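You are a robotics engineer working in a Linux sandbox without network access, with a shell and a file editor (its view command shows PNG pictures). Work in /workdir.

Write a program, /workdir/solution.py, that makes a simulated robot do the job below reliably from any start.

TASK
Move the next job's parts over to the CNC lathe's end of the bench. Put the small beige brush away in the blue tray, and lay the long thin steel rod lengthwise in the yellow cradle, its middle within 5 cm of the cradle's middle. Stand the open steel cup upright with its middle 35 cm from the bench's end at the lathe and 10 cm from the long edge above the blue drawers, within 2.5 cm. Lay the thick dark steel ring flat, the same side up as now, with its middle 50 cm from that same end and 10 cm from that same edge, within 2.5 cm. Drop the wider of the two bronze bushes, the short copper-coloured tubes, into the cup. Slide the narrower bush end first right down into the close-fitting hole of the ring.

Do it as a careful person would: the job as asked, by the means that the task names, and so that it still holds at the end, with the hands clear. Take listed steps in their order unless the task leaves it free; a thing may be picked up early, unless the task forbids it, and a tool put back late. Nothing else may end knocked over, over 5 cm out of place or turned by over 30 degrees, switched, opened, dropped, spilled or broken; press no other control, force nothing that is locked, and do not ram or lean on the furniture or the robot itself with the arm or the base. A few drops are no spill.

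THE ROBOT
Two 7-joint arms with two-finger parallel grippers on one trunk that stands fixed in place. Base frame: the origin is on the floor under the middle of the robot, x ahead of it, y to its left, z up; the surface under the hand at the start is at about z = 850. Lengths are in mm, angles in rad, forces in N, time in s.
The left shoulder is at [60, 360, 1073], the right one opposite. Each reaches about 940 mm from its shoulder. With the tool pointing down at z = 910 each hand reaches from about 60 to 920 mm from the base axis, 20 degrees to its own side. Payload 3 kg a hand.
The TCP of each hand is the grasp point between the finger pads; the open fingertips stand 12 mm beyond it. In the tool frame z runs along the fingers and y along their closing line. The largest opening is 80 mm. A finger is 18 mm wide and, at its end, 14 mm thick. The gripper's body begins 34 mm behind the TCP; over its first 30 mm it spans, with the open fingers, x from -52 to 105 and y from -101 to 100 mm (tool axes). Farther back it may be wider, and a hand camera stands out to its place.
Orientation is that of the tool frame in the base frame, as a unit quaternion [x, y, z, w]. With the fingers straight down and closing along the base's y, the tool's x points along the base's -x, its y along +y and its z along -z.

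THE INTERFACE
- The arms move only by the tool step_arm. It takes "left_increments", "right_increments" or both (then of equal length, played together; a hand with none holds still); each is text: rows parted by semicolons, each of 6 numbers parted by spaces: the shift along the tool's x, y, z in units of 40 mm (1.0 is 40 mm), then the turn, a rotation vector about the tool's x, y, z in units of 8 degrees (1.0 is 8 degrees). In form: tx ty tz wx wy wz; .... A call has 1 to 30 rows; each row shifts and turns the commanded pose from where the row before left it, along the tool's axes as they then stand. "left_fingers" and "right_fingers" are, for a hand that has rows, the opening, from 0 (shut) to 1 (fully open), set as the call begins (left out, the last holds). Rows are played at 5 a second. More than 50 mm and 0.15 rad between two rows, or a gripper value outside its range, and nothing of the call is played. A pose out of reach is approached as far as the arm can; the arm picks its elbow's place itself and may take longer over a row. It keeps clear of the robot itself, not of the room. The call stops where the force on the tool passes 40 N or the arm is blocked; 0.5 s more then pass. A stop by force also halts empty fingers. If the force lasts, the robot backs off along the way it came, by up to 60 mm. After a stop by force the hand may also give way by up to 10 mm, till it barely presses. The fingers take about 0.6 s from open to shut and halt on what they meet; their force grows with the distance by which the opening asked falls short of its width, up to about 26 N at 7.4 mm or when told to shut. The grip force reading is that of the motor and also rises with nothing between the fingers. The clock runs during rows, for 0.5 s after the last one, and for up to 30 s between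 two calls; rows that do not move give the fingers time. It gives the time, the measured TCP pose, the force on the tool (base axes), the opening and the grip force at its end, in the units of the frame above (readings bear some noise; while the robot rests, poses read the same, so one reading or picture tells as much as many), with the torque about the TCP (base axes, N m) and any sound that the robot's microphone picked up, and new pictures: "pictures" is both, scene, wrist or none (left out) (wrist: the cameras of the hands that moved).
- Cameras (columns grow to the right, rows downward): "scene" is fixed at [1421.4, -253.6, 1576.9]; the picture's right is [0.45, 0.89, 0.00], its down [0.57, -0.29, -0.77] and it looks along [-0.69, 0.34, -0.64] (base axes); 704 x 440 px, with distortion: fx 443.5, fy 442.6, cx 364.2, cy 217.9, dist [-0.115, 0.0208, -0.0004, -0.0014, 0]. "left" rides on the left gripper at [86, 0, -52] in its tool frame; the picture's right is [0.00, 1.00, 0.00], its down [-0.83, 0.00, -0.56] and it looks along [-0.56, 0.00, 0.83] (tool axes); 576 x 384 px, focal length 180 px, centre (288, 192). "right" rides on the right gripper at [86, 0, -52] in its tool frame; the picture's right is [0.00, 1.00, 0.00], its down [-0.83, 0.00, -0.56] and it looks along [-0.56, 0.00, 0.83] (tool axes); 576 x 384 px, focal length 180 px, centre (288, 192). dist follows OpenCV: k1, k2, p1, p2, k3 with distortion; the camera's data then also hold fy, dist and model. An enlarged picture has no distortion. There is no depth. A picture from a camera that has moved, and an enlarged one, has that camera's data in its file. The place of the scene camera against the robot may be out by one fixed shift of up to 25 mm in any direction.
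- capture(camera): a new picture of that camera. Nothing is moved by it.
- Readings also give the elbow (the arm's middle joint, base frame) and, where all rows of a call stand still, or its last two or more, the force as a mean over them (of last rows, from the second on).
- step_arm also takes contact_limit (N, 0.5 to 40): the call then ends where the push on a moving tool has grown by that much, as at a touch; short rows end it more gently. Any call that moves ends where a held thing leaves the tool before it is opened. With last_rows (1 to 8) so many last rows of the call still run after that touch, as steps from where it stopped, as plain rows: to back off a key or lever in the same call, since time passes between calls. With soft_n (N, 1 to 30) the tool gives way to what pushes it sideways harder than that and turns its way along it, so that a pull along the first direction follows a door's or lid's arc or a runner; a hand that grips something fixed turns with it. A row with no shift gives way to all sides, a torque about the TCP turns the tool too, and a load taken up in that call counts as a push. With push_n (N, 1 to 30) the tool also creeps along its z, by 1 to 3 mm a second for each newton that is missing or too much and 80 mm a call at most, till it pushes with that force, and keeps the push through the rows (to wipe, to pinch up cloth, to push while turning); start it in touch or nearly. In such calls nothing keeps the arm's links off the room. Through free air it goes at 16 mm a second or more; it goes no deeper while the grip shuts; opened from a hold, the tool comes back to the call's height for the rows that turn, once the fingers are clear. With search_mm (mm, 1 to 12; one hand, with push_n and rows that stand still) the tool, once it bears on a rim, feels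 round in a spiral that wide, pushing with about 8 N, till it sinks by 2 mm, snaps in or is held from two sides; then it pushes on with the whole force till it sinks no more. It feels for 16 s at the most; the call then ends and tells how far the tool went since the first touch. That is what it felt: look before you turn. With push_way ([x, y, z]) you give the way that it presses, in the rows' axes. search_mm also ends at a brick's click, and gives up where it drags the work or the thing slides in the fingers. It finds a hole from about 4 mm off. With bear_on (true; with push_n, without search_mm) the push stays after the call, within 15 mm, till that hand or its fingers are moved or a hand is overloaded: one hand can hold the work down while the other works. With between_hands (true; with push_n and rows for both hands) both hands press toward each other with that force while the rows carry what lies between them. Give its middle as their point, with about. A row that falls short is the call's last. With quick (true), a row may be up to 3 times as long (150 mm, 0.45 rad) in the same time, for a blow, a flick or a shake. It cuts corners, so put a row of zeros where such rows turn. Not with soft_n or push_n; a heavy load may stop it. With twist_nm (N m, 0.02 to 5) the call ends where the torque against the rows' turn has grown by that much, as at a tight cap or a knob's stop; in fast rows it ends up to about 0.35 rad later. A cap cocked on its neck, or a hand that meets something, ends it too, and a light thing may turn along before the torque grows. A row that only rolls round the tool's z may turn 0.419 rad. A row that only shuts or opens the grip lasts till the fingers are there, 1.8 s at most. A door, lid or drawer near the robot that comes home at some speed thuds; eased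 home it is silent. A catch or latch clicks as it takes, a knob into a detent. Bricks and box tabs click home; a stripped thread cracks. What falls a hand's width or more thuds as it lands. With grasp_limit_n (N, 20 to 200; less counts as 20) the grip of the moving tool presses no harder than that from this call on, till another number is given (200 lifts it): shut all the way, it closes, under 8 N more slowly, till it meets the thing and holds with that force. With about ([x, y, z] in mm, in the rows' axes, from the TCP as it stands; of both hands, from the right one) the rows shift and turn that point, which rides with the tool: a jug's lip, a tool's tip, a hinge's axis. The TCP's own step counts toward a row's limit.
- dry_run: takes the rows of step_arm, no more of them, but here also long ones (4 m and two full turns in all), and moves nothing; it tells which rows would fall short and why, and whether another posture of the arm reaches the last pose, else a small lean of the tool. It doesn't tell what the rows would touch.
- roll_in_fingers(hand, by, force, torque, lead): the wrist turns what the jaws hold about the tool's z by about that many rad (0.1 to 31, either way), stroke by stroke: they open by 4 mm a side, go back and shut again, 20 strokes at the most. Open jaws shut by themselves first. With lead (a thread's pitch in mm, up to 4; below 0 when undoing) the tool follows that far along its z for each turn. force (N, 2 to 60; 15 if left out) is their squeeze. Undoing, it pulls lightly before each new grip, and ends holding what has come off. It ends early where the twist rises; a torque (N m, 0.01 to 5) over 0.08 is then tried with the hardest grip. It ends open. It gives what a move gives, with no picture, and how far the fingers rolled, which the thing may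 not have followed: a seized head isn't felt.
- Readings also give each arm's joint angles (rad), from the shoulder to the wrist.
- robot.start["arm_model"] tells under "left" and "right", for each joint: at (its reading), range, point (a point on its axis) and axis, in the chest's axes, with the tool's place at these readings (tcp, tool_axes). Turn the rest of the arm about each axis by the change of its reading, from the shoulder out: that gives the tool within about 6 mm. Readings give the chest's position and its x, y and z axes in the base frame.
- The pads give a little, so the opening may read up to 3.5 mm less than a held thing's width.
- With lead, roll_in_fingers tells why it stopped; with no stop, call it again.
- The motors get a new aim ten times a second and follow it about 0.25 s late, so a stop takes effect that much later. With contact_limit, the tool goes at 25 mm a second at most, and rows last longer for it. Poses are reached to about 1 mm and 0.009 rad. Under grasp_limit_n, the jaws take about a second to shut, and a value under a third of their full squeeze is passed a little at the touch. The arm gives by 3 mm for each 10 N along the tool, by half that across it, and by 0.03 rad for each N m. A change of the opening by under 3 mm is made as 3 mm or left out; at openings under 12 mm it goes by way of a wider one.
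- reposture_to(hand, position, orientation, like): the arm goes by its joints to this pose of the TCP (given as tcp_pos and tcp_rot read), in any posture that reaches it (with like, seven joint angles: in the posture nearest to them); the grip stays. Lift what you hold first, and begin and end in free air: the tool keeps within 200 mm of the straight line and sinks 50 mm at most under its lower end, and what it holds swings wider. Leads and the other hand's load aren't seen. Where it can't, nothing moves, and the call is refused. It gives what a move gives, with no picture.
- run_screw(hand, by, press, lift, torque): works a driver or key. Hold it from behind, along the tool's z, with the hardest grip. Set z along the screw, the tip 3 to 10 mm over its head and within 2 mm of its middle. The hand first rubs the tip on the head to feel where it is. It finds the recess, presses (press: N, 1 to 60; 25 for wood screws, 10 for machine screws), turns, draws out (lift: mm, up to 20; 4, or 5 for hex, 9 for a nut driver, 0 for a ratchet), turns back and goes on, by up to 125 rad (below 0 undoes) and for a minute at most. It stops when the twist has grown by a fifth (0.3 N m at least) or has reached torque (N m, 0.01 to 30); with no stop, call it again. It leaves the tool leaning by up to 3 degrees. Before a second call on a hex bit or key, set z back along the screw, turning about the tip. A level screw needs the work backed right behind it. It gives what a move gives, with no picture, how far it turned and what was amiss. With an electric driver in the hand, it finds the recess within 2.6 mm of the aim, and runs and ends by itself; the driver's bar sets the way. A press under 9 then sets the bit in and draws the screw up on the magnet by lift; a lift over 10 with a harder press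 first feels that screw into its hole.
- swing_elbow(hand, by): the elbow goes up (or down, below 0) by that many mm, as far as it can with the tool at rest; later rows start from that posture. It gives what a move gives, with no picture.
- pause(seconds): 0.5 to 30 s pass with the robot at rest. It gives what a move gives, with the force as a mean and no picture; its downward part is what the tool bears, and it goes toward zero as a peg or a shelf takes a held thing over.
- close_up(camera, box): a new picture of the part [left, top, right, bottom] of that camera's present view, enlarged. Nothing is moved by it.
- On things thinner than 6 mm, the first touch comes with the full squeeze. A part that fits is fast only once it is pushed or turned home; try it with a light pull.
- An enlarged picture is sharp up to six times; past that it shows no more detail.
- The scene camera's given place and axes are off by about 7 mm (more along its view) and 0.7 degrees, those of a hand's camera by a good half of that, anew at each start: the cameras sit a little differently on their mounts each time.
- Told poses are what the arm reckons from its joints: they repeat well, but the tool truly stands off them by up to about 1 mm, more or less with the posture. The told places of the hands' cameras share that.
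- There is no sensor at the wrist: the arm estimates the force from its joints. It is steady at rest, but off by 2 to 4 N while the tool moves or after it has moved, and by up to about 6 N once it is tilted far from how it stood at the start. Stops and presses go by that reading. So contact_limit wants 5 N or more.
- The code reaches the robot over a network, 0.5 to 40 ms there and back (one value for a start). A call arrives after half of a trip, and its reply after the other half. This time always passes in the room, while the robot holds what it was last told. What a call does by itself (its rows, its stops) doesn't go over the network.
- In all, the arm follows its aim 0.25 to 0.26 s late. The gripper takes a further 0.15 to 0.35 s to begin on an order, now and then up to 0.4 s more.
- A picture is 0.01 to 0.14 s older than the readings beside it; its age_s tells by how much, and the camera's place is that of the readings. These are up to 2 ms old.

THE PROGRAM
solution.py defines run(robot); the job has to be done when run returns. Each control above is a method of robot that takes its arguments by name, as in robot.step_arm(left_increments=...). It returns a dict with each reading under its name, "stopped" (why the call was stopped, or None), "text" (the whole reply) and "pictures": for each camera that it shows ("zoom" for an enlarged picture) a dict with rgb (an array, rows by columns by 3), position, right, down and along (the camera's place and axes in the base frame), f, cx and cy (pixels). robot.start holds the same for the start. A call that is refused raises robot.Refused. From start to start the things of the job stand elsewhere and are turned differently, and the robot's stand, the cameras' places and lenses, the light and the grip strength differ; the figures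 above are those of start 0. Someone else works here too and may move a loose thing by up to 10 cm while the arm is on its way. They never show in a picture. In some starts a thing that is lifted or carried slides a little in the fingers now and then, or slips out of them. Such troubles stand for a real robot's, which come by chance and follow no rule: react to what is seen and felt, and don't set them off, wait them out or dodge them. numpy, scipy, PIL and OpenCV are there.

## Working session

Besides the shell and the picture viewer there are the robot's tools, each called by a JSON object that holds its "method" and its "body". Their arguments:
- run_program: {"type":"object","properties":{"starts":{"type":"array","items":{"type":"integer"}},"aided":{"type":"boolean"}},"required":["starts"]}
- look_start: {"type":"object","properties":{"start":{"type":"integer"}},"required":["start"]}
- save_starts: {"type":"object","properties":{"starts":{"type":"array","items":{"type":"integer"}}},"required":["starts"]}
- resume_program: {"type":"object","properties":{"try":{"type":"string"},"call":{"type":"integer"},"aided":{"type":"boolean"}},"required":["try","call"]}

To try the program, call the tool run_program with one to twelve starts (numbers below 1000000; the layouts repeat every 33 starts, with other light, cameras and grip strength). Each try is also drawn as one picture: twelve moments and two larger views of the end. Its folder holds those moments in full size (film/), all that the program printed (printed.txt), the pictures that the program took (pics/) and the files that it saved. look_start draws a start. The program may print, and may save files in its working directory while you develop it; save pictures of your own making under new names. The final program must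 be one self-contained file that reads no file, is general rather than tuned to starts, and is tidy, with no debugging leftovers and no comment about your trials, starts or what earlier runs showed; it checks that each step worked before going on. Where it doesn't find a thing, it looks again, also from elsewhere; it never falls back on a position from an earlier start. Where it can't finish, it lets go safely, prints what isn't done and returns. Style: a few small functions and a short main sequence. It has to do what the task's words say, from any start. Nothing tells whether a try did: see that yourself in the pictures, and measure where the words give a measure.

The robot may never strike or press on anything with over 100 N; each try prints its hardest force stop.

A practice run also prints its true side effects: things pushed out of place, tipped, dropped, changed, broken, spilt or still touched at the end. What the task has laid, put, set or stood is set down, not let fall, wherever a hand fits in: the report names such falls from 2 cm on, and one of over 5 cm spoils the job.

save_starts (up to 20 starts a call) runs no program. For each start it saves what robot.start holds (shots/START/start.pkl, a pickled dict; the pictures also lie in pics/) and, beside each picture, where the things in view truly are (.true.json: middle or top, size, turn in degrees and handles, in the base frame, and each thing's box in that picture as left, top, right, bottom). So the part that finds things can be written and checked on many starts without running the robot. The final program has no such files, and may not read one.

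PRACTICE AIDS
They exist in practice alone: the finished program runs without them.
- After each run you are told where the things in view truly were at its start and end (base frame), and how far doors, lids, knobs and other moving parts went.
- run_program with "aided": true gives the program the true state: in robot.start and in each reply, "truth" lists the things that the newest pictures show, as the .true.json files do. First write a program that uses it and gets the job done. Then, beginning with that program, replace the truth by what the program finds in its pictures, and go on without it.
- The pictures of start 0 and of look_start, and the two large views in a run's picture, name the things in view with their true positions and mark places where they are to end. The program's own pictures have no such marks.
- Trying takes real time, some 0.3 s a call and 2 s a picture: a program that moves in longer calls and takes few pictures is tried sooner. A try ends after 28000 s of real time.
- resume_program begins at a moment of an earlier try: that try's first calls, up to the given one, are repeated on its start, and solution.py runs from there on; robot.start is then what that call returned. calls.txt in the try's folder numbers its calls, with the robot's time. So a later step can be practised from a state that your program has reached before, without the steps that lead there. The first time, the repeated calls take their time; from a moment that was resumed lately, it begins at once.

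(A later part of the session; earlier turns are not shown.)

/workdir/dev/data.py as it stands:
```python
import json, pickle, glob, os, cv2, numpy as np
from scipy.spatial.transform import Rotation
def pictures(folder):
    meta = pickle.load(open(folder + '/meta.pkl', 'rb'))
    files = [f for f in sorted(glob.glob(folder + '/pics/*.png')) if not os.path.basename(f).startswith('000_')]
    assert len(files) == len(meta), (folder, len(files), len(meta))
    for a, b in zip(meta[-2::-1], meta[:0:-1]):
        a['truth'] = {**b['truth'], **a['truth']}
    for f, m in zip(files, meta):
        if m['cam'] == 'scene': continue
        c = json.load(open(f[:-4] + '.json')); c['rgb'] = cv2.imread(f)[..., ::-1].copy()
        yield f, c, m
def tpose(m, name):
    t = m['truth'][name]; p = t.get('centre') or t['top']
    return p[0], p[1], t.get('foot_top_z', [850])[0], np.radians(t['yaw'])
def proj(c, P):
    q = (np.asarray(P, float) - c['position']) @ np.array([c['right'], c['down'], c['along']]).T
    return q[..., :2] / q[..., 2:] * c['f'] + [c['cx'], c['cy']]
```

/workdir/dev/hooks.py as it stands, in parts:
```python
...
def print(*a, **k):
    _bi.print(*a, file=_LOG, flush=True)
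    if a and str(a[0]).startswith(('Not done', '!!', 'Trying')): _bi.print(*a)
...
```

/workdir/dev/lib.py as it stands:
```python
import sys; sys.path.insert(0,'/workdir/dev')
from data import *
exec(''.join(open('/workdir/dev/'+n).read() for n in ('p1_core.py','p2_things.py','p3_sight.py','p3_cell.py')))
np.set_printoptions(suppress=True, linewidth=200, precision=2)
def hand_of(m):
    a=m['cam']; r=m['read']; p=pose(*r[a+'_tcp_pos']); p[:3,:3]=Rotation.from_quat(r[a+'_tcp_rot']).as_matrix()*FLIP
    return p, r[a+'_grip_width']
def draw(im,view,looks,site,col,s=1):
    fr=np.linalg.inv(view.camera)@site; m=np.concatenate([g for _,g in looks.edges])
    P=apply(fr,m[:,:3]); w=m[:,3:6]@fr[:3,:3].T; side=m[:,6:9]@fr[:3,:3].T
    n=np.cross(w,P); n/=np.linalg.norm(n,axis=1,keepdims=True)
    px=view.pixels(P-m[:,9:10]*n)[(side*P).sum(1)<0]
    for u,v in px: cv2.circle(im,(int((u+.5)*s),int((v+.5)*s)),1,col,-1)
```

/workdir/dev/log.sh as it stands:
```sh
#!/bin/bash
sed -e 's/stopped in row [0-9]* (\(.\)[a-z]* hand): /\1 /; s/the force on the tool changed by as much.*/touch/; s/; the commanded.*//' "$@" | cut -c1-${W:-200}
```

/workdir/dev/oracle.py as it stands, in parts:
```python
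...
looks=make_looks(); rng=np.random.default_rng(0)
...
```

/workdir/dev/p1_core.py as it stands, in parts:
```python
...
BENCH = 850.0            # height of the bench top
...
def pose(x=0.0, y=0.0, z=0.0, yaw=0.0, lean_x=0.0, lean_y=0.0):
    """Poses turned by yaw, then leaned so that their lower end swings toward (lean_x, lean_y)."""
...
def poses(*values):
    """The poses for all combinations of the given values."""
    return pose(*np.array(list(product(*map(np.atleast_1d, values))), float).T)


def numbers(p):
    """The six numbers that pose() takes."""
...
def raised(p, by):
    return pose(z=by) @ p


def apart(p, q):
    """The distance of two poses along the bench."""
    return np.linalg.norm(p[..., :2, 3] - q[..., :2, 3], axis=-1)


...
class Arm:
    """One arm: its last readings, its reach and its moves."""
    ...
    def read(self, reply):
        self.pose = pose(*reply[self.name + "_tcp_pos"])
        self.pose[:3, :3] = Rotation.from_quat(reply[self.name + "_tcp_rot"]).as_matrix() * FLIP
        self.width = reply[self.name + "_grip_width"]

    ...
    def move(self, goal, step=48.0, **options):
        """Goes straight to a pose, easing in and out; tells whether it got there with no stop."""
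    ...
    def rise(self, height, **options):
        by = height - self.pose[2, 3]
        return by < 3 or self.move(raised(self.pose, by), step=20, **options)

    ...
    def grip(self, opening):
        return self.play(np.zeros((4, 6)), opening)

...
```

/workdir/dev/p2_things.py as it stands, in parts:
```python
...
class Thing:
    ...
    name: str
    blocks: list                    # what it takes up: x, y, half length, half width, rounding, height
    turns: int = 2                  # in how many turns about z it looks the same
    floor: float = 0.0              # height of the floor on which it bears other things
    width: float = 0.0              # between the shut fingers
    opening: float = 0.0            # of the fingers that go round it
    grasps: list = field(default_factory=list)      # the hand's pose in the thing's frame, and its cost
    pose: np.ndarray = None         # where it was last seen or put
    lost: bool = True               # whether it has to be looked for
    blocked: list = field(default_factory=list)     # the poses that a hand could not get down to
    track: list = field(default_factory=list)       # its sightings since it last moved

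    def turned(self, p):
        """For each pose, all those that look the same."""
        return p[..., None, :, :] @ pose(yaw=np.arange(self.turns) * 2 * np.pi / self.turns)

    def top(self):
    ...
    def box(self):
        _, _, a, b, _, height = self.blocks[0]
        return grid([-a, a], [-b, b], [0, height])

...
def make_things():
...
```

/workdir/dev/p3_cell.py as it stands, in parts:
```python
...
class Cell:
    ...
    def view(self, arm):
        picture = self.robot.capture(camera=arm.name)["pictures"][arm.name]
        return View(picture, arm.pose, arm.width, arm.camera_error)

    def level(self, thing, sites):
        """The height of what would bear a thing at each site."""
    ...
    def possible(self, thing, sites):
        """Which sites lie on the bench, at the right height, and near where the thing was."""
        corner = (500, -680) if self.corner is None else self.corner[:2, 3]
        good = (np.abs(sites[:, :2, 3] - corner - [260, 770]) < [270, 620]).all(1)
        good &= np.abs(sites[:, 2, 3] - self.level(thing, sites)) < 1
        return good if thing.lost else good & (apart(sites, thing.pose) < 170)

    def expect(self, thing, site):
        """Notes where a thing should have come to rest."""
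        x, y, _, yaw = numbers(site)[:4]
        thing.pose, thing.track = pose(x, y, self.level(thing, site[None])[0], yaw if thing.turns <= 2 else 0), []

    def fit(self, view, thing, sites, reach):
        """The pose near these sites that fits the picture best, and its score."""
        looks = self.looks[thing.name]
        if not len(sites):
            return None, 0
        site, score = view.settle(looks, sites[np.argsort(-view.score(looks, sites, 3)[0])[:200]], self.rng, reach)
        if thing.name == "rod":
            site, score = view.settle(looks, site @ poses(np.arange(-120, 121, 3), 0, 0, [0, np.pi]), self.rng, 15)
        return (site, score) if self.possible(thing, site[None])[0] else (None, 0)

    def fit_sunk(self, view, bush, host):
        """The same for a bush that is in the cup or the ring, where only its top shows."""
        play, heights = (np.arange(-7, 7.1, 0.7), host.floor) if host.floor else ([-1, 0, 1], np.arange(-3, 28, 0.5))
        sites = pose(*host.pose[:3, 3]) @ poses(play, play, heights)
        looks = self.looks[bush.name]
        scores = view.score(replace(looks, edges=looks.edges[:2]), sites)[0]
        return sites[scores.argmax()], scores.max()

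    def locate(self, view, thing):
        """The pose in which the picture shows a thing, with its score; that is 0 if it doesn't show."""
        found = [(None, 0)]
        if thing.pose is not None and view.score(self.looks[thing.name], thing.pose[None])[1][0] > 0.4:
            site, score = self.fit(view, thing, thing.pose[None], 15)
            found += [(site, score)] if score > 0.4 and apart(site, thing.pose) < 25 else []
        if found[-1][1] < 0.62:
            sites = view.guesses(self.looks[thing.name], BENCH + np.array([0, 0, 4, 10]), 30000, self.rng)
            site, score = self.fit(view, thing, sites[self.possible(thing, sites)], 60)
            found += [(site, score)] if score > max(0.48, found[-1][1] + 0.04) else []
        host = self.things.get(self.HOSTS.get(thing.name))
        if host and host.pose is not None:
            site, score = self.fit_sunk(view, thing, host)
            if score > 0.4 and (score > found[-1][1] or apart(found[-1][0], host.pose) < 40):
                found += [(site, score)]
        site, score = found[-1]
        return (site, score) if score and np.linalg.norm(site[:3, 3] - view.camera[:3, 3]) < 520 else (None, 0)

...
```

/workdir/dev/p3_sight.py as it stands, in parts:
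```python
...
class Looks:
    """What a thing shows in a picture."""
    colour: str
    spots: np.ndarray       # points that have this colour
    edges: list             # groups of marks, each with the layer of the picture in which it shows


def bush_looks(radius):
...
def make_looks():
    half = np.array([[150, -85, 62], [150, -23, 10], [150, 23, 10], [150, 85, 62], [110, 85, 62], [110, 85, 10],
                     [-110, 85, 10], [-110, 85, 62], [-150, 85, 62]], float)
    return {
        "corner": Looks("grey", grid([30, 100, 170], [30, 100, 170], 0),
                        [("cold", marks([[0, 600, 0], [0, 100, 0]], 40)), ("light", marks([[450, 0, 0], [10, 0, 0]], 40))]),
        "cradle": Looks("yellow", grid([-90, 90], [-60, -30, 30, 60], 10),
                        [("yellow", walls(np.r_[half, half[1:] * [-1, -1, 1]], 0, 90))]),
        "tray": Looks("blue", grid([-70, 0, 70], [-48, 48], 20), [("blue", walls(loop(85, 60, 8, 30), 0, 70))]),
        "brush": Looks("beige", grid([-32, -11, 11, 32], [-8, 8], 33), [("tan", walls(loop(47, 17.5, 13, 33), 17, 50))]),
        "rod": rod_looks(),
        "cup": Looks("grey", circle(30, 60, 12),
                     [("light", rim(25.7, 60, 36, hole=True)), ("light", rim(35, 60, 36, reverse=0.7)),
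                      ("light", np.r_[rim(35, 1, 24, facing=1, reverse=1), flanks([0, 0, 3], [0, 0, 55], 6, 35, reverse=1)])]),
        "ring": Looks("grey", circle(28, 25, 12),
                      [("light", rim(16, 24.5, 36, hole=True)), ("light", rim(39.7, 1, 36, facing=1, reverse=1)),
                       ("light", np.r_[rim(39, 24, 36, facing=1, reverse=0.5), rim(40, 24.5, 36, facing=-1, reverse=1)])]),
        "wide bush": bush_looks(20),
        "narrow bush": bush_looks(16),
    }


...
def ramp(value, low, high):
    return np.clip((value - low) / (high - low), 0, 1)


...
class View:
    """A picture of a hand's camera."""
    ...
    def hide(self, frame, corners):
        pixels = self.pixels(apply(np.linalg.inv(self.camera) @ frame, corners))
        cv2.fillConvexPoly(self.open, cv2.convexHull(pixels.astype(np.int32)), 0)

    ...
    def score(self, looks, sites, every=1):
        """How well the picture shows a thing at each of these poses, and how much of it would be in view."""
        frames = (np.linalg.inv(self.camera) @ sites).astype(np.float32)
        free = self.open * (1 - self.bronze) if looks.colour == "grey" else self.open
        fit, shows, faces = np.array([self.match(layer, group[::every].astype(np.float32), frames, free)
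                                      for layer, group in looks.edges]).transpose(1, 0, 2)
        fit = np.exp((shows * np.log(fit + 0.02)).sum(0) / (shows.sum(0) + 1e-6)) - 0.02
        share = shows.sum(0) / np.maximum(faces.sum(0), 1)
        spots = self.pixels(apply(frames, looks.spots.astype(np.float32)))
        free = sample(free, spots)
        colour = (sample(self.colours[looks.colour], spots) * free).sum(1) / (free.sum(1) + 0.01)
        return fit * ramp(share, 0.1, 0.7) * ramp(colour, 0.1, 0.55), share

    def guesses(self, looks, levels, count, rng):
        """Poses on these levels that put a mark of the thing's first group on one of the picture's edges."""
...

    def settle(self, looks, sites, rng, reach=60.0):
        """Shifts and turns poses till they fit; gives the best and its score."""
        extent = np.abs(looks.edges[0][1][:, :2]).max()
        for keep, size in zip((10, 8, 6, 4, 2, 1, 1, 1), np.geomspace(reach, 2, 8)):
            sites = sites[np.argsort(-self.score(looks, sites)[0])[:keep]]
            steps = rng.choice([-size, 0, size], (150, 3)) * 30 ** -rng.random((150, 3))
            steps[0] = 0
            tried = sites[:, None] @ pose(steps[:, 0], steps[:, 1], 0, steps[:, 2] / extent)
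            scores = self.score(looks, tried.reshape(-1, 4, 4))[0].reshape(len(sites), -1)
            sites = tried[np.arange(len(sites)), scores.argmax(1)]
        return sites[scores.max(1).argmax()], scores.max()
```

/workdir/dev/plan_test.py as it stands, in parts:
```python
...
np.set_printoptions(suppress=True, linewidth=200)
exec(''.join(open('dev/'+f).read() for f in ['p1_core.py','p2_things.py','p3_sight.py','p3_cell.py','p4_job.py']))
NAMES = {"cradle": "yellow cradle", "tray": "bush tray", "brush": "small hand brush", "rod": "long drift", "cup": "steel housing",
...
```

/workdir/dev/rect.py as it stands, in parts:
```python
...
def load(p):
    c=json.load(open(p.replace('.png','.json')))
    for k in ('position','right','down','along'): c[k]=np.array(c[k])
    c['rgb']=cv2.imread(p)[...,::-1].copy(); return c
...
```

{"method": "resume_program", "body": {"try": "009_start72", "call": 72, "aided": true}}

```text
start 72: the program ran to its end; ended at 179 s after 9 calls; force stops 0; side effects: tommy is still touched; picture: runs/010_start72/film.png
truly, at the start (base frame, mm): small hand brush middle [790.0, -150.0, 877.0], turned 0.0 degrees; bush tray top [882.0, 315.0, 854.0], turned -152.0 degrees; long drift middle [673.0, 438.0, 858.0], turned -123.0 degrees; yellow cradle seat top [790.0, -150.0, 877.0], turned -90.0 degrees; steel housing middle [565.0, 25.0, 880.0], turned 133.0 degrees; bench front strip top [645.0, 150.0, 850.0], turned -90.0 degrees; ring gauge middle [681.0, 88.0, 862.0], turned -102.0 degrees; large bronze bush middle [713.0, 216.0, 867.0], turned 95.0 degrees; small bronze bush middle [544.0, 276.0, 867.0], turned 91.0 degrees; ring gauge bore top [681.0, 88.0, 850.0], turned -102.0 degrees; yellow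 cradle middle [790.0, -150.0, 881.0], turned -90.0 degrees
truly, at the end (base frame, mm): small hand brush middle [866.0, 308.0, 871.0], turned -8.0 degrees; bush tray top [882.0, 315.0, 854.0], turned -152.0 degrees; long drift middle [613.0, 220.0, 901.0], turned 45.0 degrees; yellow cradle seat top [790.0, -150.0, 877.0], turned -90.0 degrees; steel housing middle [565.0, 25.0, 880.0], turned 133.0 degrees; bench front strip top [645.0, 150.0, 850.0], turned -90.0 degrees; ring gauge middle [681.0, 88.0, 862.0], turned -102.0 degrees; large bronze bush middle [713.0, 216.0, 867.0], turned 95.0 degrees; small bronze bush middle [544.0, 276.0, 867.0], turned 91.0 degrees; ring gauge bore top [681.0, 88.0, 850.0], turned -102.0 degrees; blue bush tray middle [882.0, 315.0, 865.0], turned -152.0 degrees; yellow cradle middle [790.0, -150.0, 881.0], turned -90.0 degrees; left bench drawer middle [697.0, 467.0, 734.0], slid to 0.0 (shut 0.0, open 400.0); right bench drawer middle [697.0, -167.0, 734.0], slid to 0.0 (shut 0.0, open 400.0)
truly, parts that move: spindle jog button slides from 0 (shut) to 4 (open) mm: -0 at the start, -0 to -0 on the way, -0 at the end; lathe emergency stop slides from 0 (shut) to 7 (open) mm: 0 at the start, 0 to 0 on the way, 0 at the end; lube button slides from 0 (shut) to 4 (open) mm: -0 at the start, -0 to -0 on the way, -0 at the end; turret index button slides from 0 (shut) to 4 (open) mm: -0 at the start, -0 to -0 on the way, -0 at the end; chuck button slides from 0 (shut) to 4 (open) mm: -0 at the start, -0 to -0 on the way, -0 at the end; cycle stop button slides from 0 (shut) to 4 (open) mm: -0 at the start, -0 to -0 on the way, -0 at the end; right bench drawer slides from 0 (shut) to 400 (open) mm: 0 at the start, 0 to 0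 on the way, 0 at the end; left bench drawer slides from 0 (shut) to 400 (open) mm: 0 at the start, 0 to 0 on the way, 0 at the end
down [549.4 156.6 864.3] 39.7 [('long drift', [622.0, 220.0, 858.0], 45.0, 0), ('large bronze bush', [713.0, 216.0, 867.0], 95.0, 0)]
shut [549.5 157.2 864.5] 17.7 [('long drift', [617.0, 224.0, 858.0], 45.0, 0), ('large bronze bush', [713.0, 216.0, 867.0], 95.0, 0)]
up [549.7 156.9 889. ] 17.7 [('long drift', [617.0, 223.0, 871.0], 45.0, 7), ('large bronze bush', [713.0, 216.0, 867.0], 95.0, 0)]
up [549.4 156.9 913.9] 17.7 [('long drift', [615.0, 222.0, 885.0], 45.0, 12), ('large bronze bush', [713.0, 216.0, 867.0], 95.0, 0)]
up [549.2 156.4 939.5] 17.7 [('long drift', [613.0, 220.0, 901.0], 45.0, 19), ('large bronze bush', [713.0, 216.0, 867.0], 95.0, 0)]
```

```bash
cd /workdir && export OMP_NUM_THREADS=1 OPENBLAS_NUM_THREADS=1 && python3 dev/oracle.py runs/009_start* | cut -c1-110; cat > /tmp/c.py <<'E'
import sys; sys.path.insert(0,'dev')
from lib import *
O=pickle.load(open('dev/oracle.pkl','rb')); looks=make_looks(); rng=np.random.default_rng(0)
th={t.name:t for t in make_things()}
ims=[]
for d in sorted(glob.glob('runs/009_start*')):
    for f,c,m in pictures(d):
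        hand,w=hand_of(m); T=pose(*tpose(m,'cradle'))
        if 14<w<19 and apart(hand,T)<80:
            v=View(c,hand,w,O[d,m['cam']]); R=pose(*tpose(m,'rod')); v.hide(R,th['rod'].box())
            s,sh=v.score(looks['cradle'],T[None]); p,sc=v.settle(looks['cradle'],T[None],rng,15)
            print(f[9:],s,sh,round(sc,2),numbers(np.linalg.inv(T)@p)[:4])
            im=(c['rgb'][...,::-1]*(0.5+0.5*v.open[...,None])).astype(np.uint8).copy(); draw(im,v,looks['cradle'],T,(0,0,255)); ims.append(im)
ims=[ims[i] for i in (0,1,5,6,7,8)]
cv2.imwrite('/tmp/m.png',np.vstack([np.hstack(ims[:3]),np.hstack(ims[3:6])]))
E
python3 /tmp/c.py
```

```text
runs/009_start68 left 39 [ -0.69   5.28 -11.42] [ 0.05  0.19 -0.54] rms 0.835
runs/009_start68 right 22 [ 0.58 -0.98 -2.34] [-0.01 -0.08 -0.1 ] rms 0.625
runs/009_start70 left 23 [ 2.61  1.21 -5.6 ] [ 0.1  -0.01 -0.08] rms 0.415
runs/009_start70 right 32 [-1.49  0.36  5.46] [-0.12 -0.04  0.02] rms 0.35
runs/009_start72 left 23 [-1.4  2.2 -1.8] [ 0.33 -0.48 -0.17] rms 0.5
runs/009_start72 right 30 [ 2.35 -2.69 -3.13] [0.   0.1  0.38] rms 0.63
runs/009_start73 left 23 [-1.12 -1.58 -1.16] [-0.04  0.75 -0.36] rms 0.945
runs/009_start73 right 45 [-0.2   0.45  4.67] [-0.14  0.19  0.14] rms 1.545
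start68/pics/108_right.png [0.45] [0.43] 0.45 [-0.56 -0.27  0.    0.  ]
start70/pics/098_right.png [0.4] [0.4] 0.42 [-0.49 -0.44  0.   -0.  ]
start70/pics/118_right.png [0.39] [0.39] 0.41 [ 0.2  -0.39  0.    0.  ]
start70/pics/138_right.png [0.42] [0.4] 0.42 [-0.25  0.    0.   -0.  ]
start72/pics/099_right.png [0.48] [0.54] 0.55 [-12.02   0.2    0.    -0.  ]
start72/pics/101_right.png [0.47] [0.54] 0.55 [-15.98   0.66   0.    -0.  ]
start72/pics/121_right.png [0.46] [0.45] 0.49 [-10.01   0.29   0.     0.  ]
start73/pics/082_right.png [0.37] [0.39] 0.43 [-3.93  0.77  0.   -0.  ]
start73/pics/106_right.png [0.37] [0.43] 0.41 [ 3.4   0.74  0.   -0.  ]
start73/pics/128_right.png [0.34] [0.43] 0.42 [ 2.46  1.08  0.   -0.  ]
start73/pics/150_right.png [0.4] [0.43] 0.42 [ 1.04  0.52  0.   -0.  ]
start73/pics/172_right.png [0.4] [0.43] 0.44 [ 2.65  0.7   0.   -0.  ]
start73/pics/193_right.png [0.38] [0.43] 0.43 [ 2.5   0.79  0.   -0.  ]
start73/pics/214_right.png [0.4] [0.43] 0.44 [ 1.62  0.69  0.   -0.  ]
```

View /tmp/m.png

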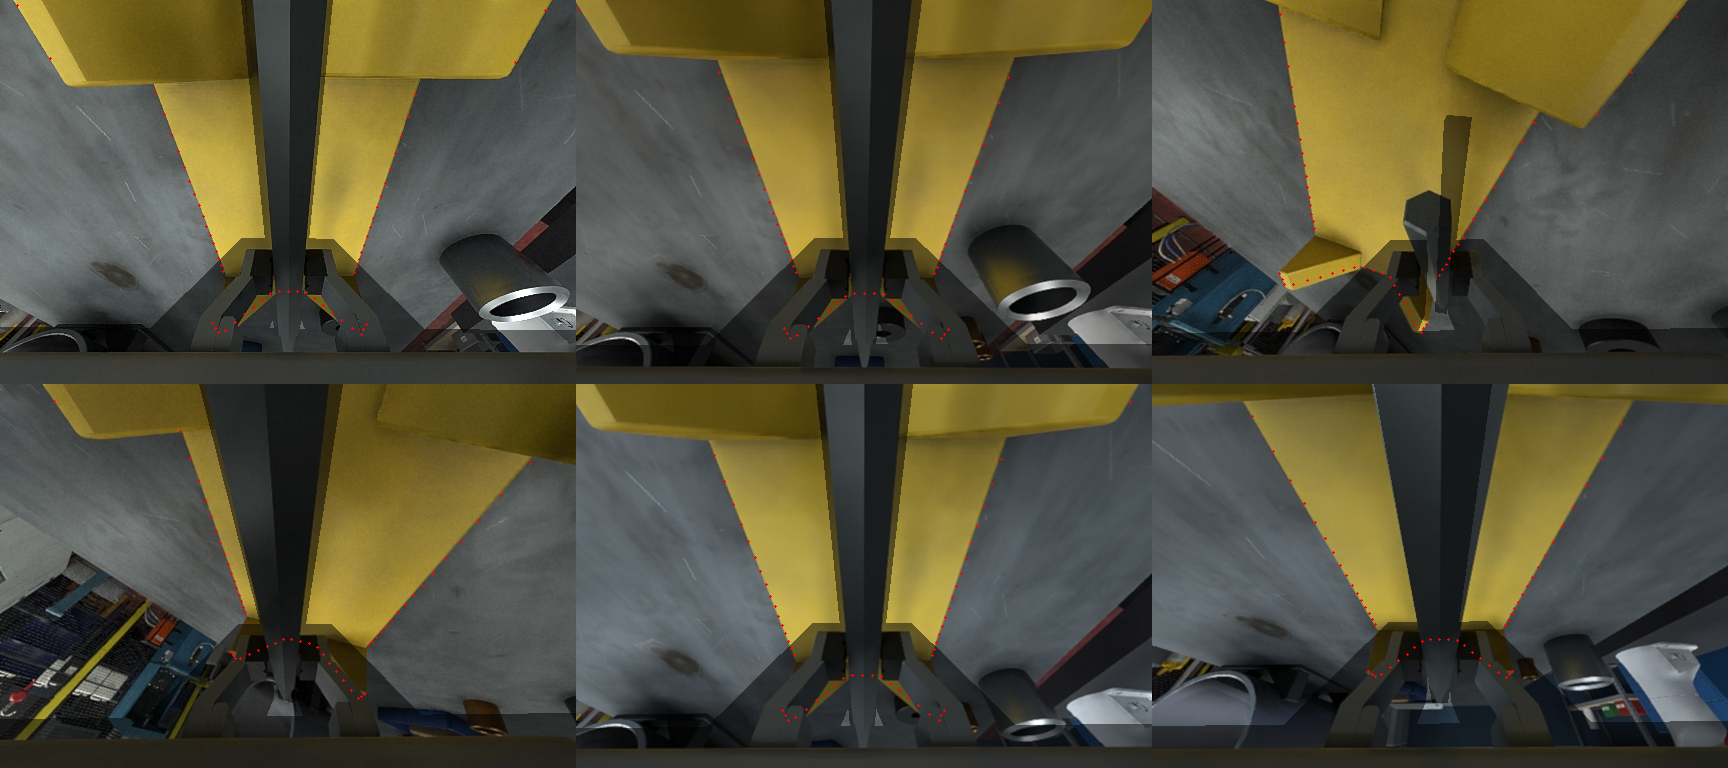

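```bash
cd /workdir && W=150 dev/log.sh runs/009_start68/log.txt | sed -n '/^narrow bush/,$p' | head -60; for s in 70 72 73; do W=120 dev/log.sh runs/009_start$s/log.txt | grep -B5 -A4 "slide touch"; done; cat dev/x_ins.py
```

```text
narrow bush left direct [598.39 289.5  880.     0.    -0.    -0.  ] [ 0.  0. 30.  0. -0. -0.]
    [138] look l rod None [-34.4  -0.8   0.   -0.1] | NARR 0.84 [0.7 0.9 0. ]
    [144] look l rod None [-34.4  -0.8   0.   -0.1] | RING 0.7 [0.5 0.2 0. ] | HELD [-0.1  1.5 -0.4] tilt 0 w 31.5
      [146] stop [616.2, -105.6, 903.3] [0.7, -0.3, 1.6] 31.5 l touch
      [149] stop [620.5, -102.0, 898.0] [2.1, 1.1, 0.4] 31.5 l touch
   slide touch 5.4 gap 8.0 side -1
Trying again, as the narrow bush does not go in.
    [152] look l rod None [-34.4  -0.8   0.   -0.1] | HELD [-1.3  1.6  0.3] tilt 4 w 31.4
      [154] stop [650.7, 20.1, 880.4] [1.3, -0.8, 1.0] 31.5 l touch
      [155] stop [651.1, 20.0, 880.7] [1.0, -0.9, 1.3] 31.4 l touch
   set down gap 0.7
    [159] look l rod None [-34.4  -0.8   0.   -0.1] | NARR 0.81 [0.8 0.6 0. ]
narrow bush left direct [649.98  21.97 880.    -0.52  -0.    -0.  ] [ 0.  0. 30.  0. -0. -0.]
    [161] look l rod None [-34.4  -0.8   0.   -0.1] | NARR 0.82 [0.7 0.4 0. ]
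    [167] look l rod None [-34.4  -0.8   0.   -0.1] | RING 0.71 [ 0.5 -0.6  0. ] | HELD [-1.3  2.   0.2] tilt 0 w 31.4
      [169] stop [613.0, -105.7, 903.2] [0.7, 0.3, 1.5] 31.4 l touch
      [172] stop [615.7, -103.2, 900.2] [-0.5, -0.9, 2.1] 30.8 l touch
   slide touch 5.4 gap 10.2 side -1
Trying again, as the narrow bush does not go in.
    [175] look l rod None [-34.4  -0.8   0.   -0.1] | HELD [-1.2  1.3  0.3] tilt 4 w 30.4
      [177] stop [650.8, 20.5, 881.0] [0.0, -0.1, 1.1] 30.2 l touch
      [178] stop [650.4, 20.5, 881.1] [0.9, -0.1, 0.6] 30.2 l touch
   set down gap 1.1
    [182] look l rod None [-34.4  -0.8   0.   -0.1] | NARR 0.82 [0.5 0.  0. ]
narrow bush left direct [649.69  21.65 880.    -0.52  -0.    -0.  ] [ 0.  0. 30.  0. -0. -0.]
    [184] look l rod None [-34.4  -0.8   0.   -0.1] | NARR 0.81 [ 0.3 -0.   0. ]
    [190] look l rod None [-34.4  -0.8   0.   -0.1] | RING 0.7 [ 1.  -0.4  0. ] | HELD [-0.1  1.4 -0.1] tilt 0 w 30.4
      [192] stop [607.5, -106.0, 903.7] [0.0, 0.3, 0.4] 30.2 l touch
      [193] stop [607.3, -106.1, 903.6] [-1.3, -0.1, 0.8] 30.2 l touch
   slide touch 4.9 gap 0.4 side -1
      [199] stop [610.3, -103.1, 897.4] [0.4, -0.2, 0.4] 6.7 l touch
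      [200] stop [610.6, -103.4, 897.5] [0.9, -0.1, 0.8] 6.7 l touch
   press 0.5
    [203] look l crad 0.63 [-62.8  66.9   0.   -1.6] | rod None [-34.4  -0.8   0.   -0.1] | NARR 0.83 [ 1.1 -0.7  1. ]
    [205] look l crad None [-62.8  66.9   0.   -1.6] | rod None [-34.4  -0.8   0.   -0.1]
    [208] look r rod 0.52 [-14.   -0.5   0.   -0. ]
    [210] look r rod 0.5 [-36.    0.4   0.   -0.1]
END {'brush': ([936.0, 223.0, 871.0], 159.0, 0), 'tray': ([944.0, 248.0, 854.0], 63.0, None), 'rod': ([791.0, -192.0, 868.0], 90.0, 0), 'cup': ([621.0
real 681 cpu 62
    [162] look r WIDE 0.76 [0.9 0.5 0. ]
narrow bush right direct [573.3  136.02 880.     0.79  -0.    -0.  ] [ 0.  0. 30.  0. -0. -0.]
    [164] look r NARR 0.82 [0.2 0.2 0. ]
    [170] look r crad 0.41 [20.4  1.   0.  -3.1] | RING 0.74 [-0.3 -0.4  0. ] | HELD [-1.  -0.1  0.3] tilt 0 w 30.3
      [172] stop [616.2, -91.9, 901.2] [-0.4, 1.9, -0.7] 30.3 r touch
   slide touch 7.3 gap -0.1 side 1
      [179] stop [617.3, -95.0, 897.3] [-0.2, 0.4, 0.0] 6.6 r touch
      [180] stop [617.5, -93.8, 897.4] [-0.7, -0.9, -0.5] 6.6 r touch
   press 0.4
    [183] look r NARR 0.91 [-0.8  0.   1. ]
narrow bush left direct [544.44 275.01 880.    -0.26  -0.    -0.  ] [ 0.  0. 30.  0. -0. -0.]
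    [153] look l rod None [-12.8  -9.3   4.    0. ] tilt 60 | NARR 0.83 [-0.3  0.1  0. ]
    [159] look l rod None [-12.8  -9.3   4.    0. ] tilt 60 | RING 0.68 [-0.3 -0.6  0. ] | HELD [-0.8  0.2 -0.1] tilt 0 
      [161] stop [625.6, -42.5, 903.6] [0.1, 2.7, 2.3] 30.2 l touch
      [162] stop [625.2, -42.3, 903.7] [-0.3, 2.9, 2.4] 30.2 l touch
   slide touch 4.8 gap -1.1 side 1
      [168] stop [622.7, -45.0, 897.3] [-0.5, 1.8, 4.8] 6.7 l touch
      [169] stop [622.6, -45.1, 897.2] [-0.5, 1.9, 2.9] 6.7 l touch
   press 0.2
    [172] look l rod None [-12.8  -9.3   4.    0. ] tilt 60 | NARR 0.86 [0.  0.4 0.5]
    [233] look r brus None [20.2 12.3  0.  -0.1] | rod None [-16.   -1.9   4.   -0. ] tilt 60 | CUP 0.51 [-2.3  2.5  0. 
    [238] look r brus None [20.2 12.3  0.  -0.1] | rod 0.4 [-30.2   0.7   4.   -0. ] tilt 60 | WIDE 0.68 [ 2.  -3.4  0. 
narrow bush left direct [615.5   63.54 880.    -0.52  -0.    -0.  ] [ 0.  0. 30.  0. -0. -0.]
    [241] look l brus 0.62 [11.4  5.1  0.   0. ] | rod None [-30.2   0.7   4.   -0. ] tilt 60 | NARR 0.82 [-0.5  0.7  0.
    [247] look l crad 0.52 [-63.2  67.2   0.   -1.6] | brus None [11.4  5.1  0.   0. ] | rod None [-30.2   0.7   4.   -0
   slide touch 4.8 gap -0.5 side -1
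      [255] stop [617.6, -102.6, 897.6] [-0.4, -1.0, 2.8] 5.2 l touch
      [256] stop [617.1, -102.5, 897.6] [-0.7, -0.7, 3.1] 5.2 l touch
   press 0.6
    [259] look l crad 0.64 [-63.1  66.8   0.   -1.6] | brus None [11.4  5.1  0.   0. ] | rod None [-30.2   0.7   4.   -0

def tilted(arm, grasp, mouth, kind):
    def at(shift, depth, a):
        return mouth @ pose(0, 16 + np.asarray(shift), -np.asarray(depth)) @ pose(lean_y=-np.radians(a)) @ pose(0, -16, 0) @ grasp
    A = int(kind[1:])
    arm.move(at(-3, -5, A), step=15)
    lower(arm, at(-3, 8, A), step=2.5)
    here = np.linalg.inv(mouth) @ arm.pose @ np.linalg.inv(grasp) @ pose(0, 16, 0)
    d0 = -here[2, 3]
    k = np.arange(25)
    shift = np.interp(k, [0, 7, 21, 24], [-3, 1.5, 4, 4]); ang = np.interp(k, [0, 7, 21, 24], [A, A, 0, 0])
    if kind[0] == 'P':
        path = at(shift, np.interp(k, [0, 7, 18, 24], [d0, d0 + 1.5, d0 + 2.5, d0 + 6]), ang)
        arm.follow(path)
    else:
        path = at(shift, d0 + 0 * k, ang)
        arm.follow(path, push_n=5)
    d1 = -(np.linalg.inv(mouth) @ arm.pose @ np.linalg.inv(grasp))[2, 3]
    print('     F', round(d0, 1), round(d1, 1), SPY.last[arm.name+'_ft_force'])
    return raised(arm.pose, d1 - 15), (round(d0, 1), round(d1, 1))

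def run(robot):
    cell = Cell(robot); bush, ring = cell.things['narrow bush'], cell.things['ring']
    bush.grasps = grasps(0, 0, 26.5, (0,))
    rng = np.random.default_rng(int(robot.start['left_tcp_pos'][0]))
    def goals(): return pose(*ring.pose[:2, 3], BENCH + 25)[None], np.zeros(1)
    cell.find(ring); held = False
    for trial in range(12):
        for k in range(4):
            if held: break
            cell.find(bush)
            arm, grasp, hand, sites = plan(cell, bush, goals)
            held = pick(cell, arm, bush, grasp, hand)
            if held:
                hand = carry(cell, arm, bush, grasp, goals); held = hand is not None
        yaw = numbers(hand)[3]
        cell.update({'truth': robot.pause(seconds=0.5)['truth']})
        r0 = ring.pose.copy(); e = rng.normal(size=2) * 1.0
        mouth = pose(*(ring.pose[:2, 3] + e), BENCH + 25, yaw)
        kind = ['P12', 'F12', 'P18', 'F18'][trial % 4]
        t0 = SPY.last['t']; note = ''
        if True:
            deep, note = tilted(arm, grasp, mouth, kind)
            gap = lower(arm, deep, step=3) if arm.pose[2,3] > deep[2,3] + 1 else arm.pose[2,3] - deep[2,3]
        else:
            arm.move(raised(mouth @ grasp, 5), step=15)
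            deep = raised(mouth @ grasp, -15)
            gap = lower(arm, deep, step=2)
            if gap > 5:
                arm.play(np.zeros((5, 6)), push_n=8 if kind == 'search3' else 12, search_mm=int(kind[-1]))
                note = [l[-90:] for l in SPY.last['text'].split('\n') if 'first touch' in l or 'gave up' in l or 'felt' in l], SPY.last['text'].split('\n')[-1][:100]
                gap = arm.pose[2, 3] - deep[2, 3]
        cell.update({'truth': robot.pause(seconds=0.5)['truth']})
        print('!!', arm.name[0], kind, e.round(1), 'gap %.1f' % gap, 'w', arm.width, 'tilt', bush.tilt, 'ring moved', (ring.pose - r0)[:2, 3], 'dt %.0f' % (SPY.last['t'] - t0), *note)
        arm.move(raised(arm.pose, 8 + 15 - min(gap, 15)), step=6)
        cell.update({'truth': robot.pause(seconds=0.5)['truth']})
        if bush.tilt > 2 or not arm.holds(bush):
            print('!! regrasp; tilt', bush.tilt, arm.width)
            if arm.holds(bush):
                sp = free_sites(cell, bush); arm.rise(960)
                h = carry(cell, arm, bush, grasp, lambda: sp); set_down(cell, arm, bush, h)
            held = False
```

```bash
cd /workdir && cat > dev/x_probe.py <<'E'

def run(robot):
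    def tell(tag):
        r = robot.capture(camera="left")
        print(tag, arm.pose[:3, 3].round(1), arm.width, [(t.get("centre"), t.get("tilt"), t.get("foot_top_z")) for t in r["truth"] if t["name"] in ("ring gauge", "small bronze bush")])
    arm = Arm.__new__(Arm); arm.robot, arm.name, arm.side = robot, "left", 1
    arm.shoulder = np.array([60, 360, 1073.]); arm.read(robot.start)
    tell("jam")
    arm.grip(43); tell("open")
    hand = pose(*arm.pose[:2, 3], BENCH + 47, numbers(arm.pose)[3])
    arm.rise(hand[2, 3] + 28); arm.move(raised(hand, 28), opening=6); tell("over")
    for _ in range(4):
        arm.move(raised(hand, -4), 3, contact_limit=8); tell("press")
    arm.rise(980)
E
cat dev/p1_core.py dev/x_probe.py > solution.py
```

```text
(no output)
```

{"method": "resume_program", "body": {"try": "009_start68", "call": 172, "aided": true}}

```text
start 68: the program ran to its end; ended at 421 s after 15 calls; force stops 0; side effects: none; picture: runs/011_start68/film.png
truly, at the start (base frame, mm): small hand brush middle [790.0, -200.0, 877.0], turned 0.0 degrees; bush tray top [944.0, 248.0, 854.0], turned 63.0 degrees; long drift middle [611.0, 341.0, 858.0], turned -176.0 degrees; yellow cradle seat top [790.0, -200.0, 877.0], turned -90.0 degrees; steel housing middle [566.0, -122.0, 880.0], turned -139.0 degrees; bench front strip top [645.0, 100.0, 850.0], turned -90.0 degrees; ring gauge middle [700.0, 40.0, 862.0], turned -90.0 degrees; large bronze bush middle [655.0, 133.0, 867.0], turned 90.0 degrees; small bronze bush middle [598.0, 291.0, 867.0], turned -95.0 degrees; ring gauge bore top [700.0, 40.0, 850.0], turned -90.0 degrees; yellow cradle middle [790.0, -200.0, 881.0], turned -90.0 degrees; turret index button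 middle [600.0, -612.0, 1078.0], slid to -0.0 (shut 0.0, open 4.0); work light switch middle [610.0, -607.0, 1208.0], turned to 30.0 degrees (shut -30.0, open 30.0); chuck button middle [700.0, -612.0, 1078.0], slid to -0.0 (shut 0.0, open 4.0); speed dial middle [750.0, -607.0, 1208.0], turned to 0.0 degrees (shut -50.0, open 50.0); spindle jog button middle [500.0, -612.0, 1078.0], slid to -0.0 (shut 0.0, open 4.0)
truly, at the end (base frame, mm): small hand brush middle [936.0, 223.0, 871.0], turned 159.0 degrees; bush tray top [944.0, 248.0, 854.0], turned 63.0 degrees; long drift middle [791.0, -192.0, 868.0], turned 90.0 degrees; yellow cradle seat top [790.0, -200.0, 877.0], turned -90.0 degrees; steel housing middle [621.0, -251.0, 880.0], turned -153.0 degrees; bench front strip top [645.0, 100.0, 850.0], turned -90.0 degrees; ring gauge middle [615.0, -100.0, 862.0], turned -93.0 degrees; large bronze bush middle [623.0, -251.0, 875.0], turned 60.0 degrees; small bronze bush middle [615.0, -100.0, 867.0], turned -149.0 degrees; ring gauge bore top [615.0, -100.0, 850.0], turned -93.0 degrees; yellow cradle middle [790.0, -200.0, 881.0], turned -90.0 degrees; spindle jog button middle [500.0, -612.0, 1078.0], slid to -0.0 (shut 0.0, open 4.0); lathe emergency stop middle [440.0, -595.0, 1205.0], slid to 0.0 (shut 0.0, open 7.0); lube button middle [400.0, -612.0, 1078.0], slid to -0.0 (shut 0.0, open 4.0); right bench drawer middle [697.0, -217.0, 734.0], slid to 0.0 (shut 0.0, open 400.0); turret index button middle [600.0, -612.0, 1078.0], slid to -0.0 (shut 0.0, open 4.0)
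truly, parts that move: turret index button slides from 0 (shut) to 4 (open) mm: -0 at the start, -0 to -0 on the way, -0 at the end; work light switch turns from -30 (shut) to 30 (open) degrees: 30 at the start, 30 to 30 on the way, 30 at the end; chuck button slides from 0 (shut) to 4 (open) mm: -0 at the start, -0 to -0 on the way, -0 at the end; speed dial turns from -50 (shut) to 50 (open) degrees: 0 at the start, 0 to 0 on the way, 0 at the end; spindle jog button slides from 0 (shut) to 4 (open) mm: -0 at the start, -0 to -0 on the way, -0 at the end; kitchen scale tare button slides from 0 (shut) to 2 (open) mm: -0 at the start, -0 to -0 on the way, -0 at the end; left bench drawer slides from 0 (shut) to 400 (open) mm: 0 at the start, 0 to 0 on the way, 0 at the end; right bench drawer slides from 0 (shut) to 400 (open) mm: 0 at the start, 0 to 0 on the way, 0 at the end
jam [ 615.6 -103.2  900. ] 30.8 [([615.0, -100.0, 862.0], 0, [850.0, 875.0]), ([616.0, -101.0, 888.0], 5, [869.0, 906.0])]
open [ 614.  -103.   899.9] 42.8 [([615.0, -100.0, 862.0], 0, [850.0, 875.0]), ([615.0, -101.0, 888.0], 4, [869.0, 906.0])]
over [ 614.1 -103.   925.4] 5.5 [([615.0, -100.0, 862.0], 0, [850.0, 875.0]), ([615.0, -101.0, 888.0], 4, [869.0, 906.0])]
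press [ 614.2 -102.8  918.1] 5.5 [([615.0, -100.0, 862.0], 0, [850.0, 875.0]), ([616.0, -101.0, 888.0], 4, [869.0, 906.0])]
press [ 614.8 -103.   897.4] 5.5 [([615.0, -100.0, 862.0], 0, [850.0, 875.0]), ([615.0, -100.0, 867.0], 0, [850.0, 885.0])]
press [ 614.3 -103.2  897.3] 5.1 [([615.0, -100.0, 862.0], 0, [850.0, 875.0]), ([615.0, -100.0, 867.0], 0, [850.0, 885.0])]
press [ 614.3 -103.2  897.3] 5.5 [([615.0, -100.0, 862.0], 0, [850.0, 875.0]), ([615.0, -100.0, 867.0], 0, [850.0, 885.0])]
```

```bash
cd /workdir/dev && python3 - <<'E'
import re
def sub(f, a, b, n=1):
    s = open(f).read(); assert s.count(a) == n, (f, a, s.count(a)); open(f, 'w').write(s.replace(a, b))
# sight
sub('p3_sight.py', '''each with the layer of the picture in which it shows
''', '''each with the layer of the picture in which it shows
    enough: float = 0.75    # the share of the marks that has to be in view
''')
sub('p3_sight.py', "[110, 85, 10],\n                     [-110, 85, 10]", "[109.5, 85, 10],\n                     [-109.5, 85, 10]")
sub('p3_sight.py', "fit * ramp(share, 0.1, 0.7) * ramp", "fit * ramp(share / looks.enough, 0.5, 1) * ramp")
sub('p3_sight.py', '''    def settle(self, looks, sites, rng, reach=60.0):
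        """Shifts and turns poses till they fit; gives the best and its score."""
        extent = np.abs(looks.edges[0][1][:, :2]).max()
''', '''    def settle(self, looks, sites, rng, reach=60.0, pull=0.0):
        """Shifts and turns poses till they fit, at some cost for leaving the first; gives the best and its score."""
        extent, first = np.abs(looks.edges[0][1][:, :2]).max(), sites[0]
''')
sub('p3_sight.py', "[0].reshape(len(sites), -1)\n", "[0].reshape(len(sites), -1) - pull * apart(tried, first)\n")
# things
sub('p2_things.py', '''    lost: bool = True ''', '''    seen_from: float = np.inf       # how far off the camera was that gave this pose
    lost: bool = True ''')
s = open('p3_cell.py').read()
a = s.index('    def expect('); b = s.index('    def fit_sunk(')
s = s[:a] + '''    def expect(self, thing, site):
        """Notes where a thing should have come to rest."""
        x, y, _, yaw = numbers(site)[:4]
        thing.pose = pose(x, y, self.level(thing, site[None])[0], yaw if thing.turns <= 2 else 0)
        thing.track, thing.seen_from = [], np.inf

    def fit_near(self, view, thing):
        """The pose near a thing's last one that fits the picture best, and its score."""
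        looks = replace(self.looks[thing.name], enough=0.36 if thing.name == "cradle" else 0.6)
        if thing.pose is None or view.score(looks, thing.pose[None])[1][0] < 0.7 * looks.enough:
            return None, 0
        site, score = view.settle(looks, thing.pose[None], self.rng, 15, pull=0.002)
        return (site, score) if score > 0.4 and apart(site, thing.pose) < 25 else (None, 0)

    def fit_anywhere(self, view, thing):
        """The same for all poses that the thing may have come to."""
        looks = self.looks[thing.name]
        sites = view.guesses(looks, BENCH + np.array([0, 0, 4, 10]), 30000, self.rng)
        sites = sites[self.possible(thing, sites)]
        if not len(sites):
            return None, 0
        site, score = view.settle(looks, sites[np.argsort(-view.score(looks, sites, 3)[0])[:200]], self.rng)
        if thing.name == "rod":
            site, score = view.settle(looks, site @ poses(np.arange(-120, 121, 3), 0, 0, [0, np.pi]), self.rng, 15)
        return (site, score) if self.possible(thing, site[None])[0] else (None, 0)

''' + s[b:]
a = s.index('        found = [(None, 0)]'); b = s.index('        host = self.things.get(')
s = s[:a] + '''        found = [self.fit_near(view, thing)]
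        if found[-1][1] < 0.62:
            site, score = self.fit_anywhere(view, thing)
            found += [(site, score)] if score > max(0.48, found[-1][1] + 0.05) else []
''' + s[b:]
open('p3_cell.py', 'w').write(s)
E
sed -n '/def locate/,/def calibrate/p' p3_cell.py
```

```text
    def locate(self, view, thing):
        """The pose in which the picture shows a thing, with its score; that is 0 if it doesn't show."""
        found = [self.fit_near(view, thing)]
        if found[-1][1] < 0.62:
            site, score = self.fit_anywhere(view, thing)
            found += [(site, score)] if score > max(0.48, found[-1][1] + 0.05) else []
        host = self.things.get(self.HOSTS.get(thing.name))
        if host and host.pose is not None:
            site, score = self.fit_sunk(view, thing, host)
            if score > 0.4 and (score > found[-1][1] or apart(found[-1][0], host.pose) < 40):
                found += [(site, score)]
        site, score = found[-1]
        return (site, score) if score and np.linalg.norm(site[:3, 3] - view.camera[:3, 3]) < 520 else (None, 0)

    def look(self, arm, expected=None, held=None, grasp=None):
        """Takes a picture and notes where it shows things; an expected thing that doesn't show is lost."""
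        view = self.view(arm)
        if held:
            view.hide(arm.pose @ np.linalg.inv(grasp), held.box())
        if expected:
            expected.lost = True
        seen = {}
        for thing in self.things.values():
            site, score = (None, 0) if thing is held else self.locate(view, thing)
            if score and not self.mistaken(view, thing, site, score):
                self.note(arm, view, thing, site, score)
                seen[thing] = score
        self.calibrate()
        for thing in seen:
            thing.pose = pose(*view.shift(arm.camera_error, apply(thing.pose, thing.top()))) @ thing.pose
        self.scores = {thing.name: round(float(score), 2) for thing, score in seen.items()}
        return seen

    def mistaken(self, view, thing, site, score):
        """Whether the other bush fits better in the place of this one."""
        return thing.name in self.HOSTS and apart(site, thing.pose if thing.pose is not None else pose()) > 15 and any(
            view.settle(self.looks[name], site[None], self.rng, 8)[1] > score for name in self.HOSTS if name != thing.name)

    def note(self, arm, view, thing, site, score):
        """Keeps a sighting; those of round things also serve to calibrate the cameras."""
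        if thing.pose is None or apart(site, thing.pose) > 20:
            thing.track = []
        if thing.turns > 2:
            site = pose(*site[:3, 3])
        elif thing.turns == 2 and thing.pose is not None and site[:2, 0] @ thing.pose[:2, 0] < 0:
            site = site @ pose(yaw=np.pi)
        thing.pose, thing.lost = site, False
        if thing.turns > 2 and score > 0.5 and site[2, 3] == BENCH:
            if not thing.track:
                self.tracks.append(thing.track)
            top = apply(site, thing.top())
            ray = apply(np.linalg.inv(view.camera), top)[0]
            doubt = 0.4 + 0.003 * (ray @ ray) / (view.camera[2, 3] - top[0, 2])
            thing.track.append((self.arms.index(arm), view.told, ray, top[0, 2], doubt))

    def calibrate(self):
```

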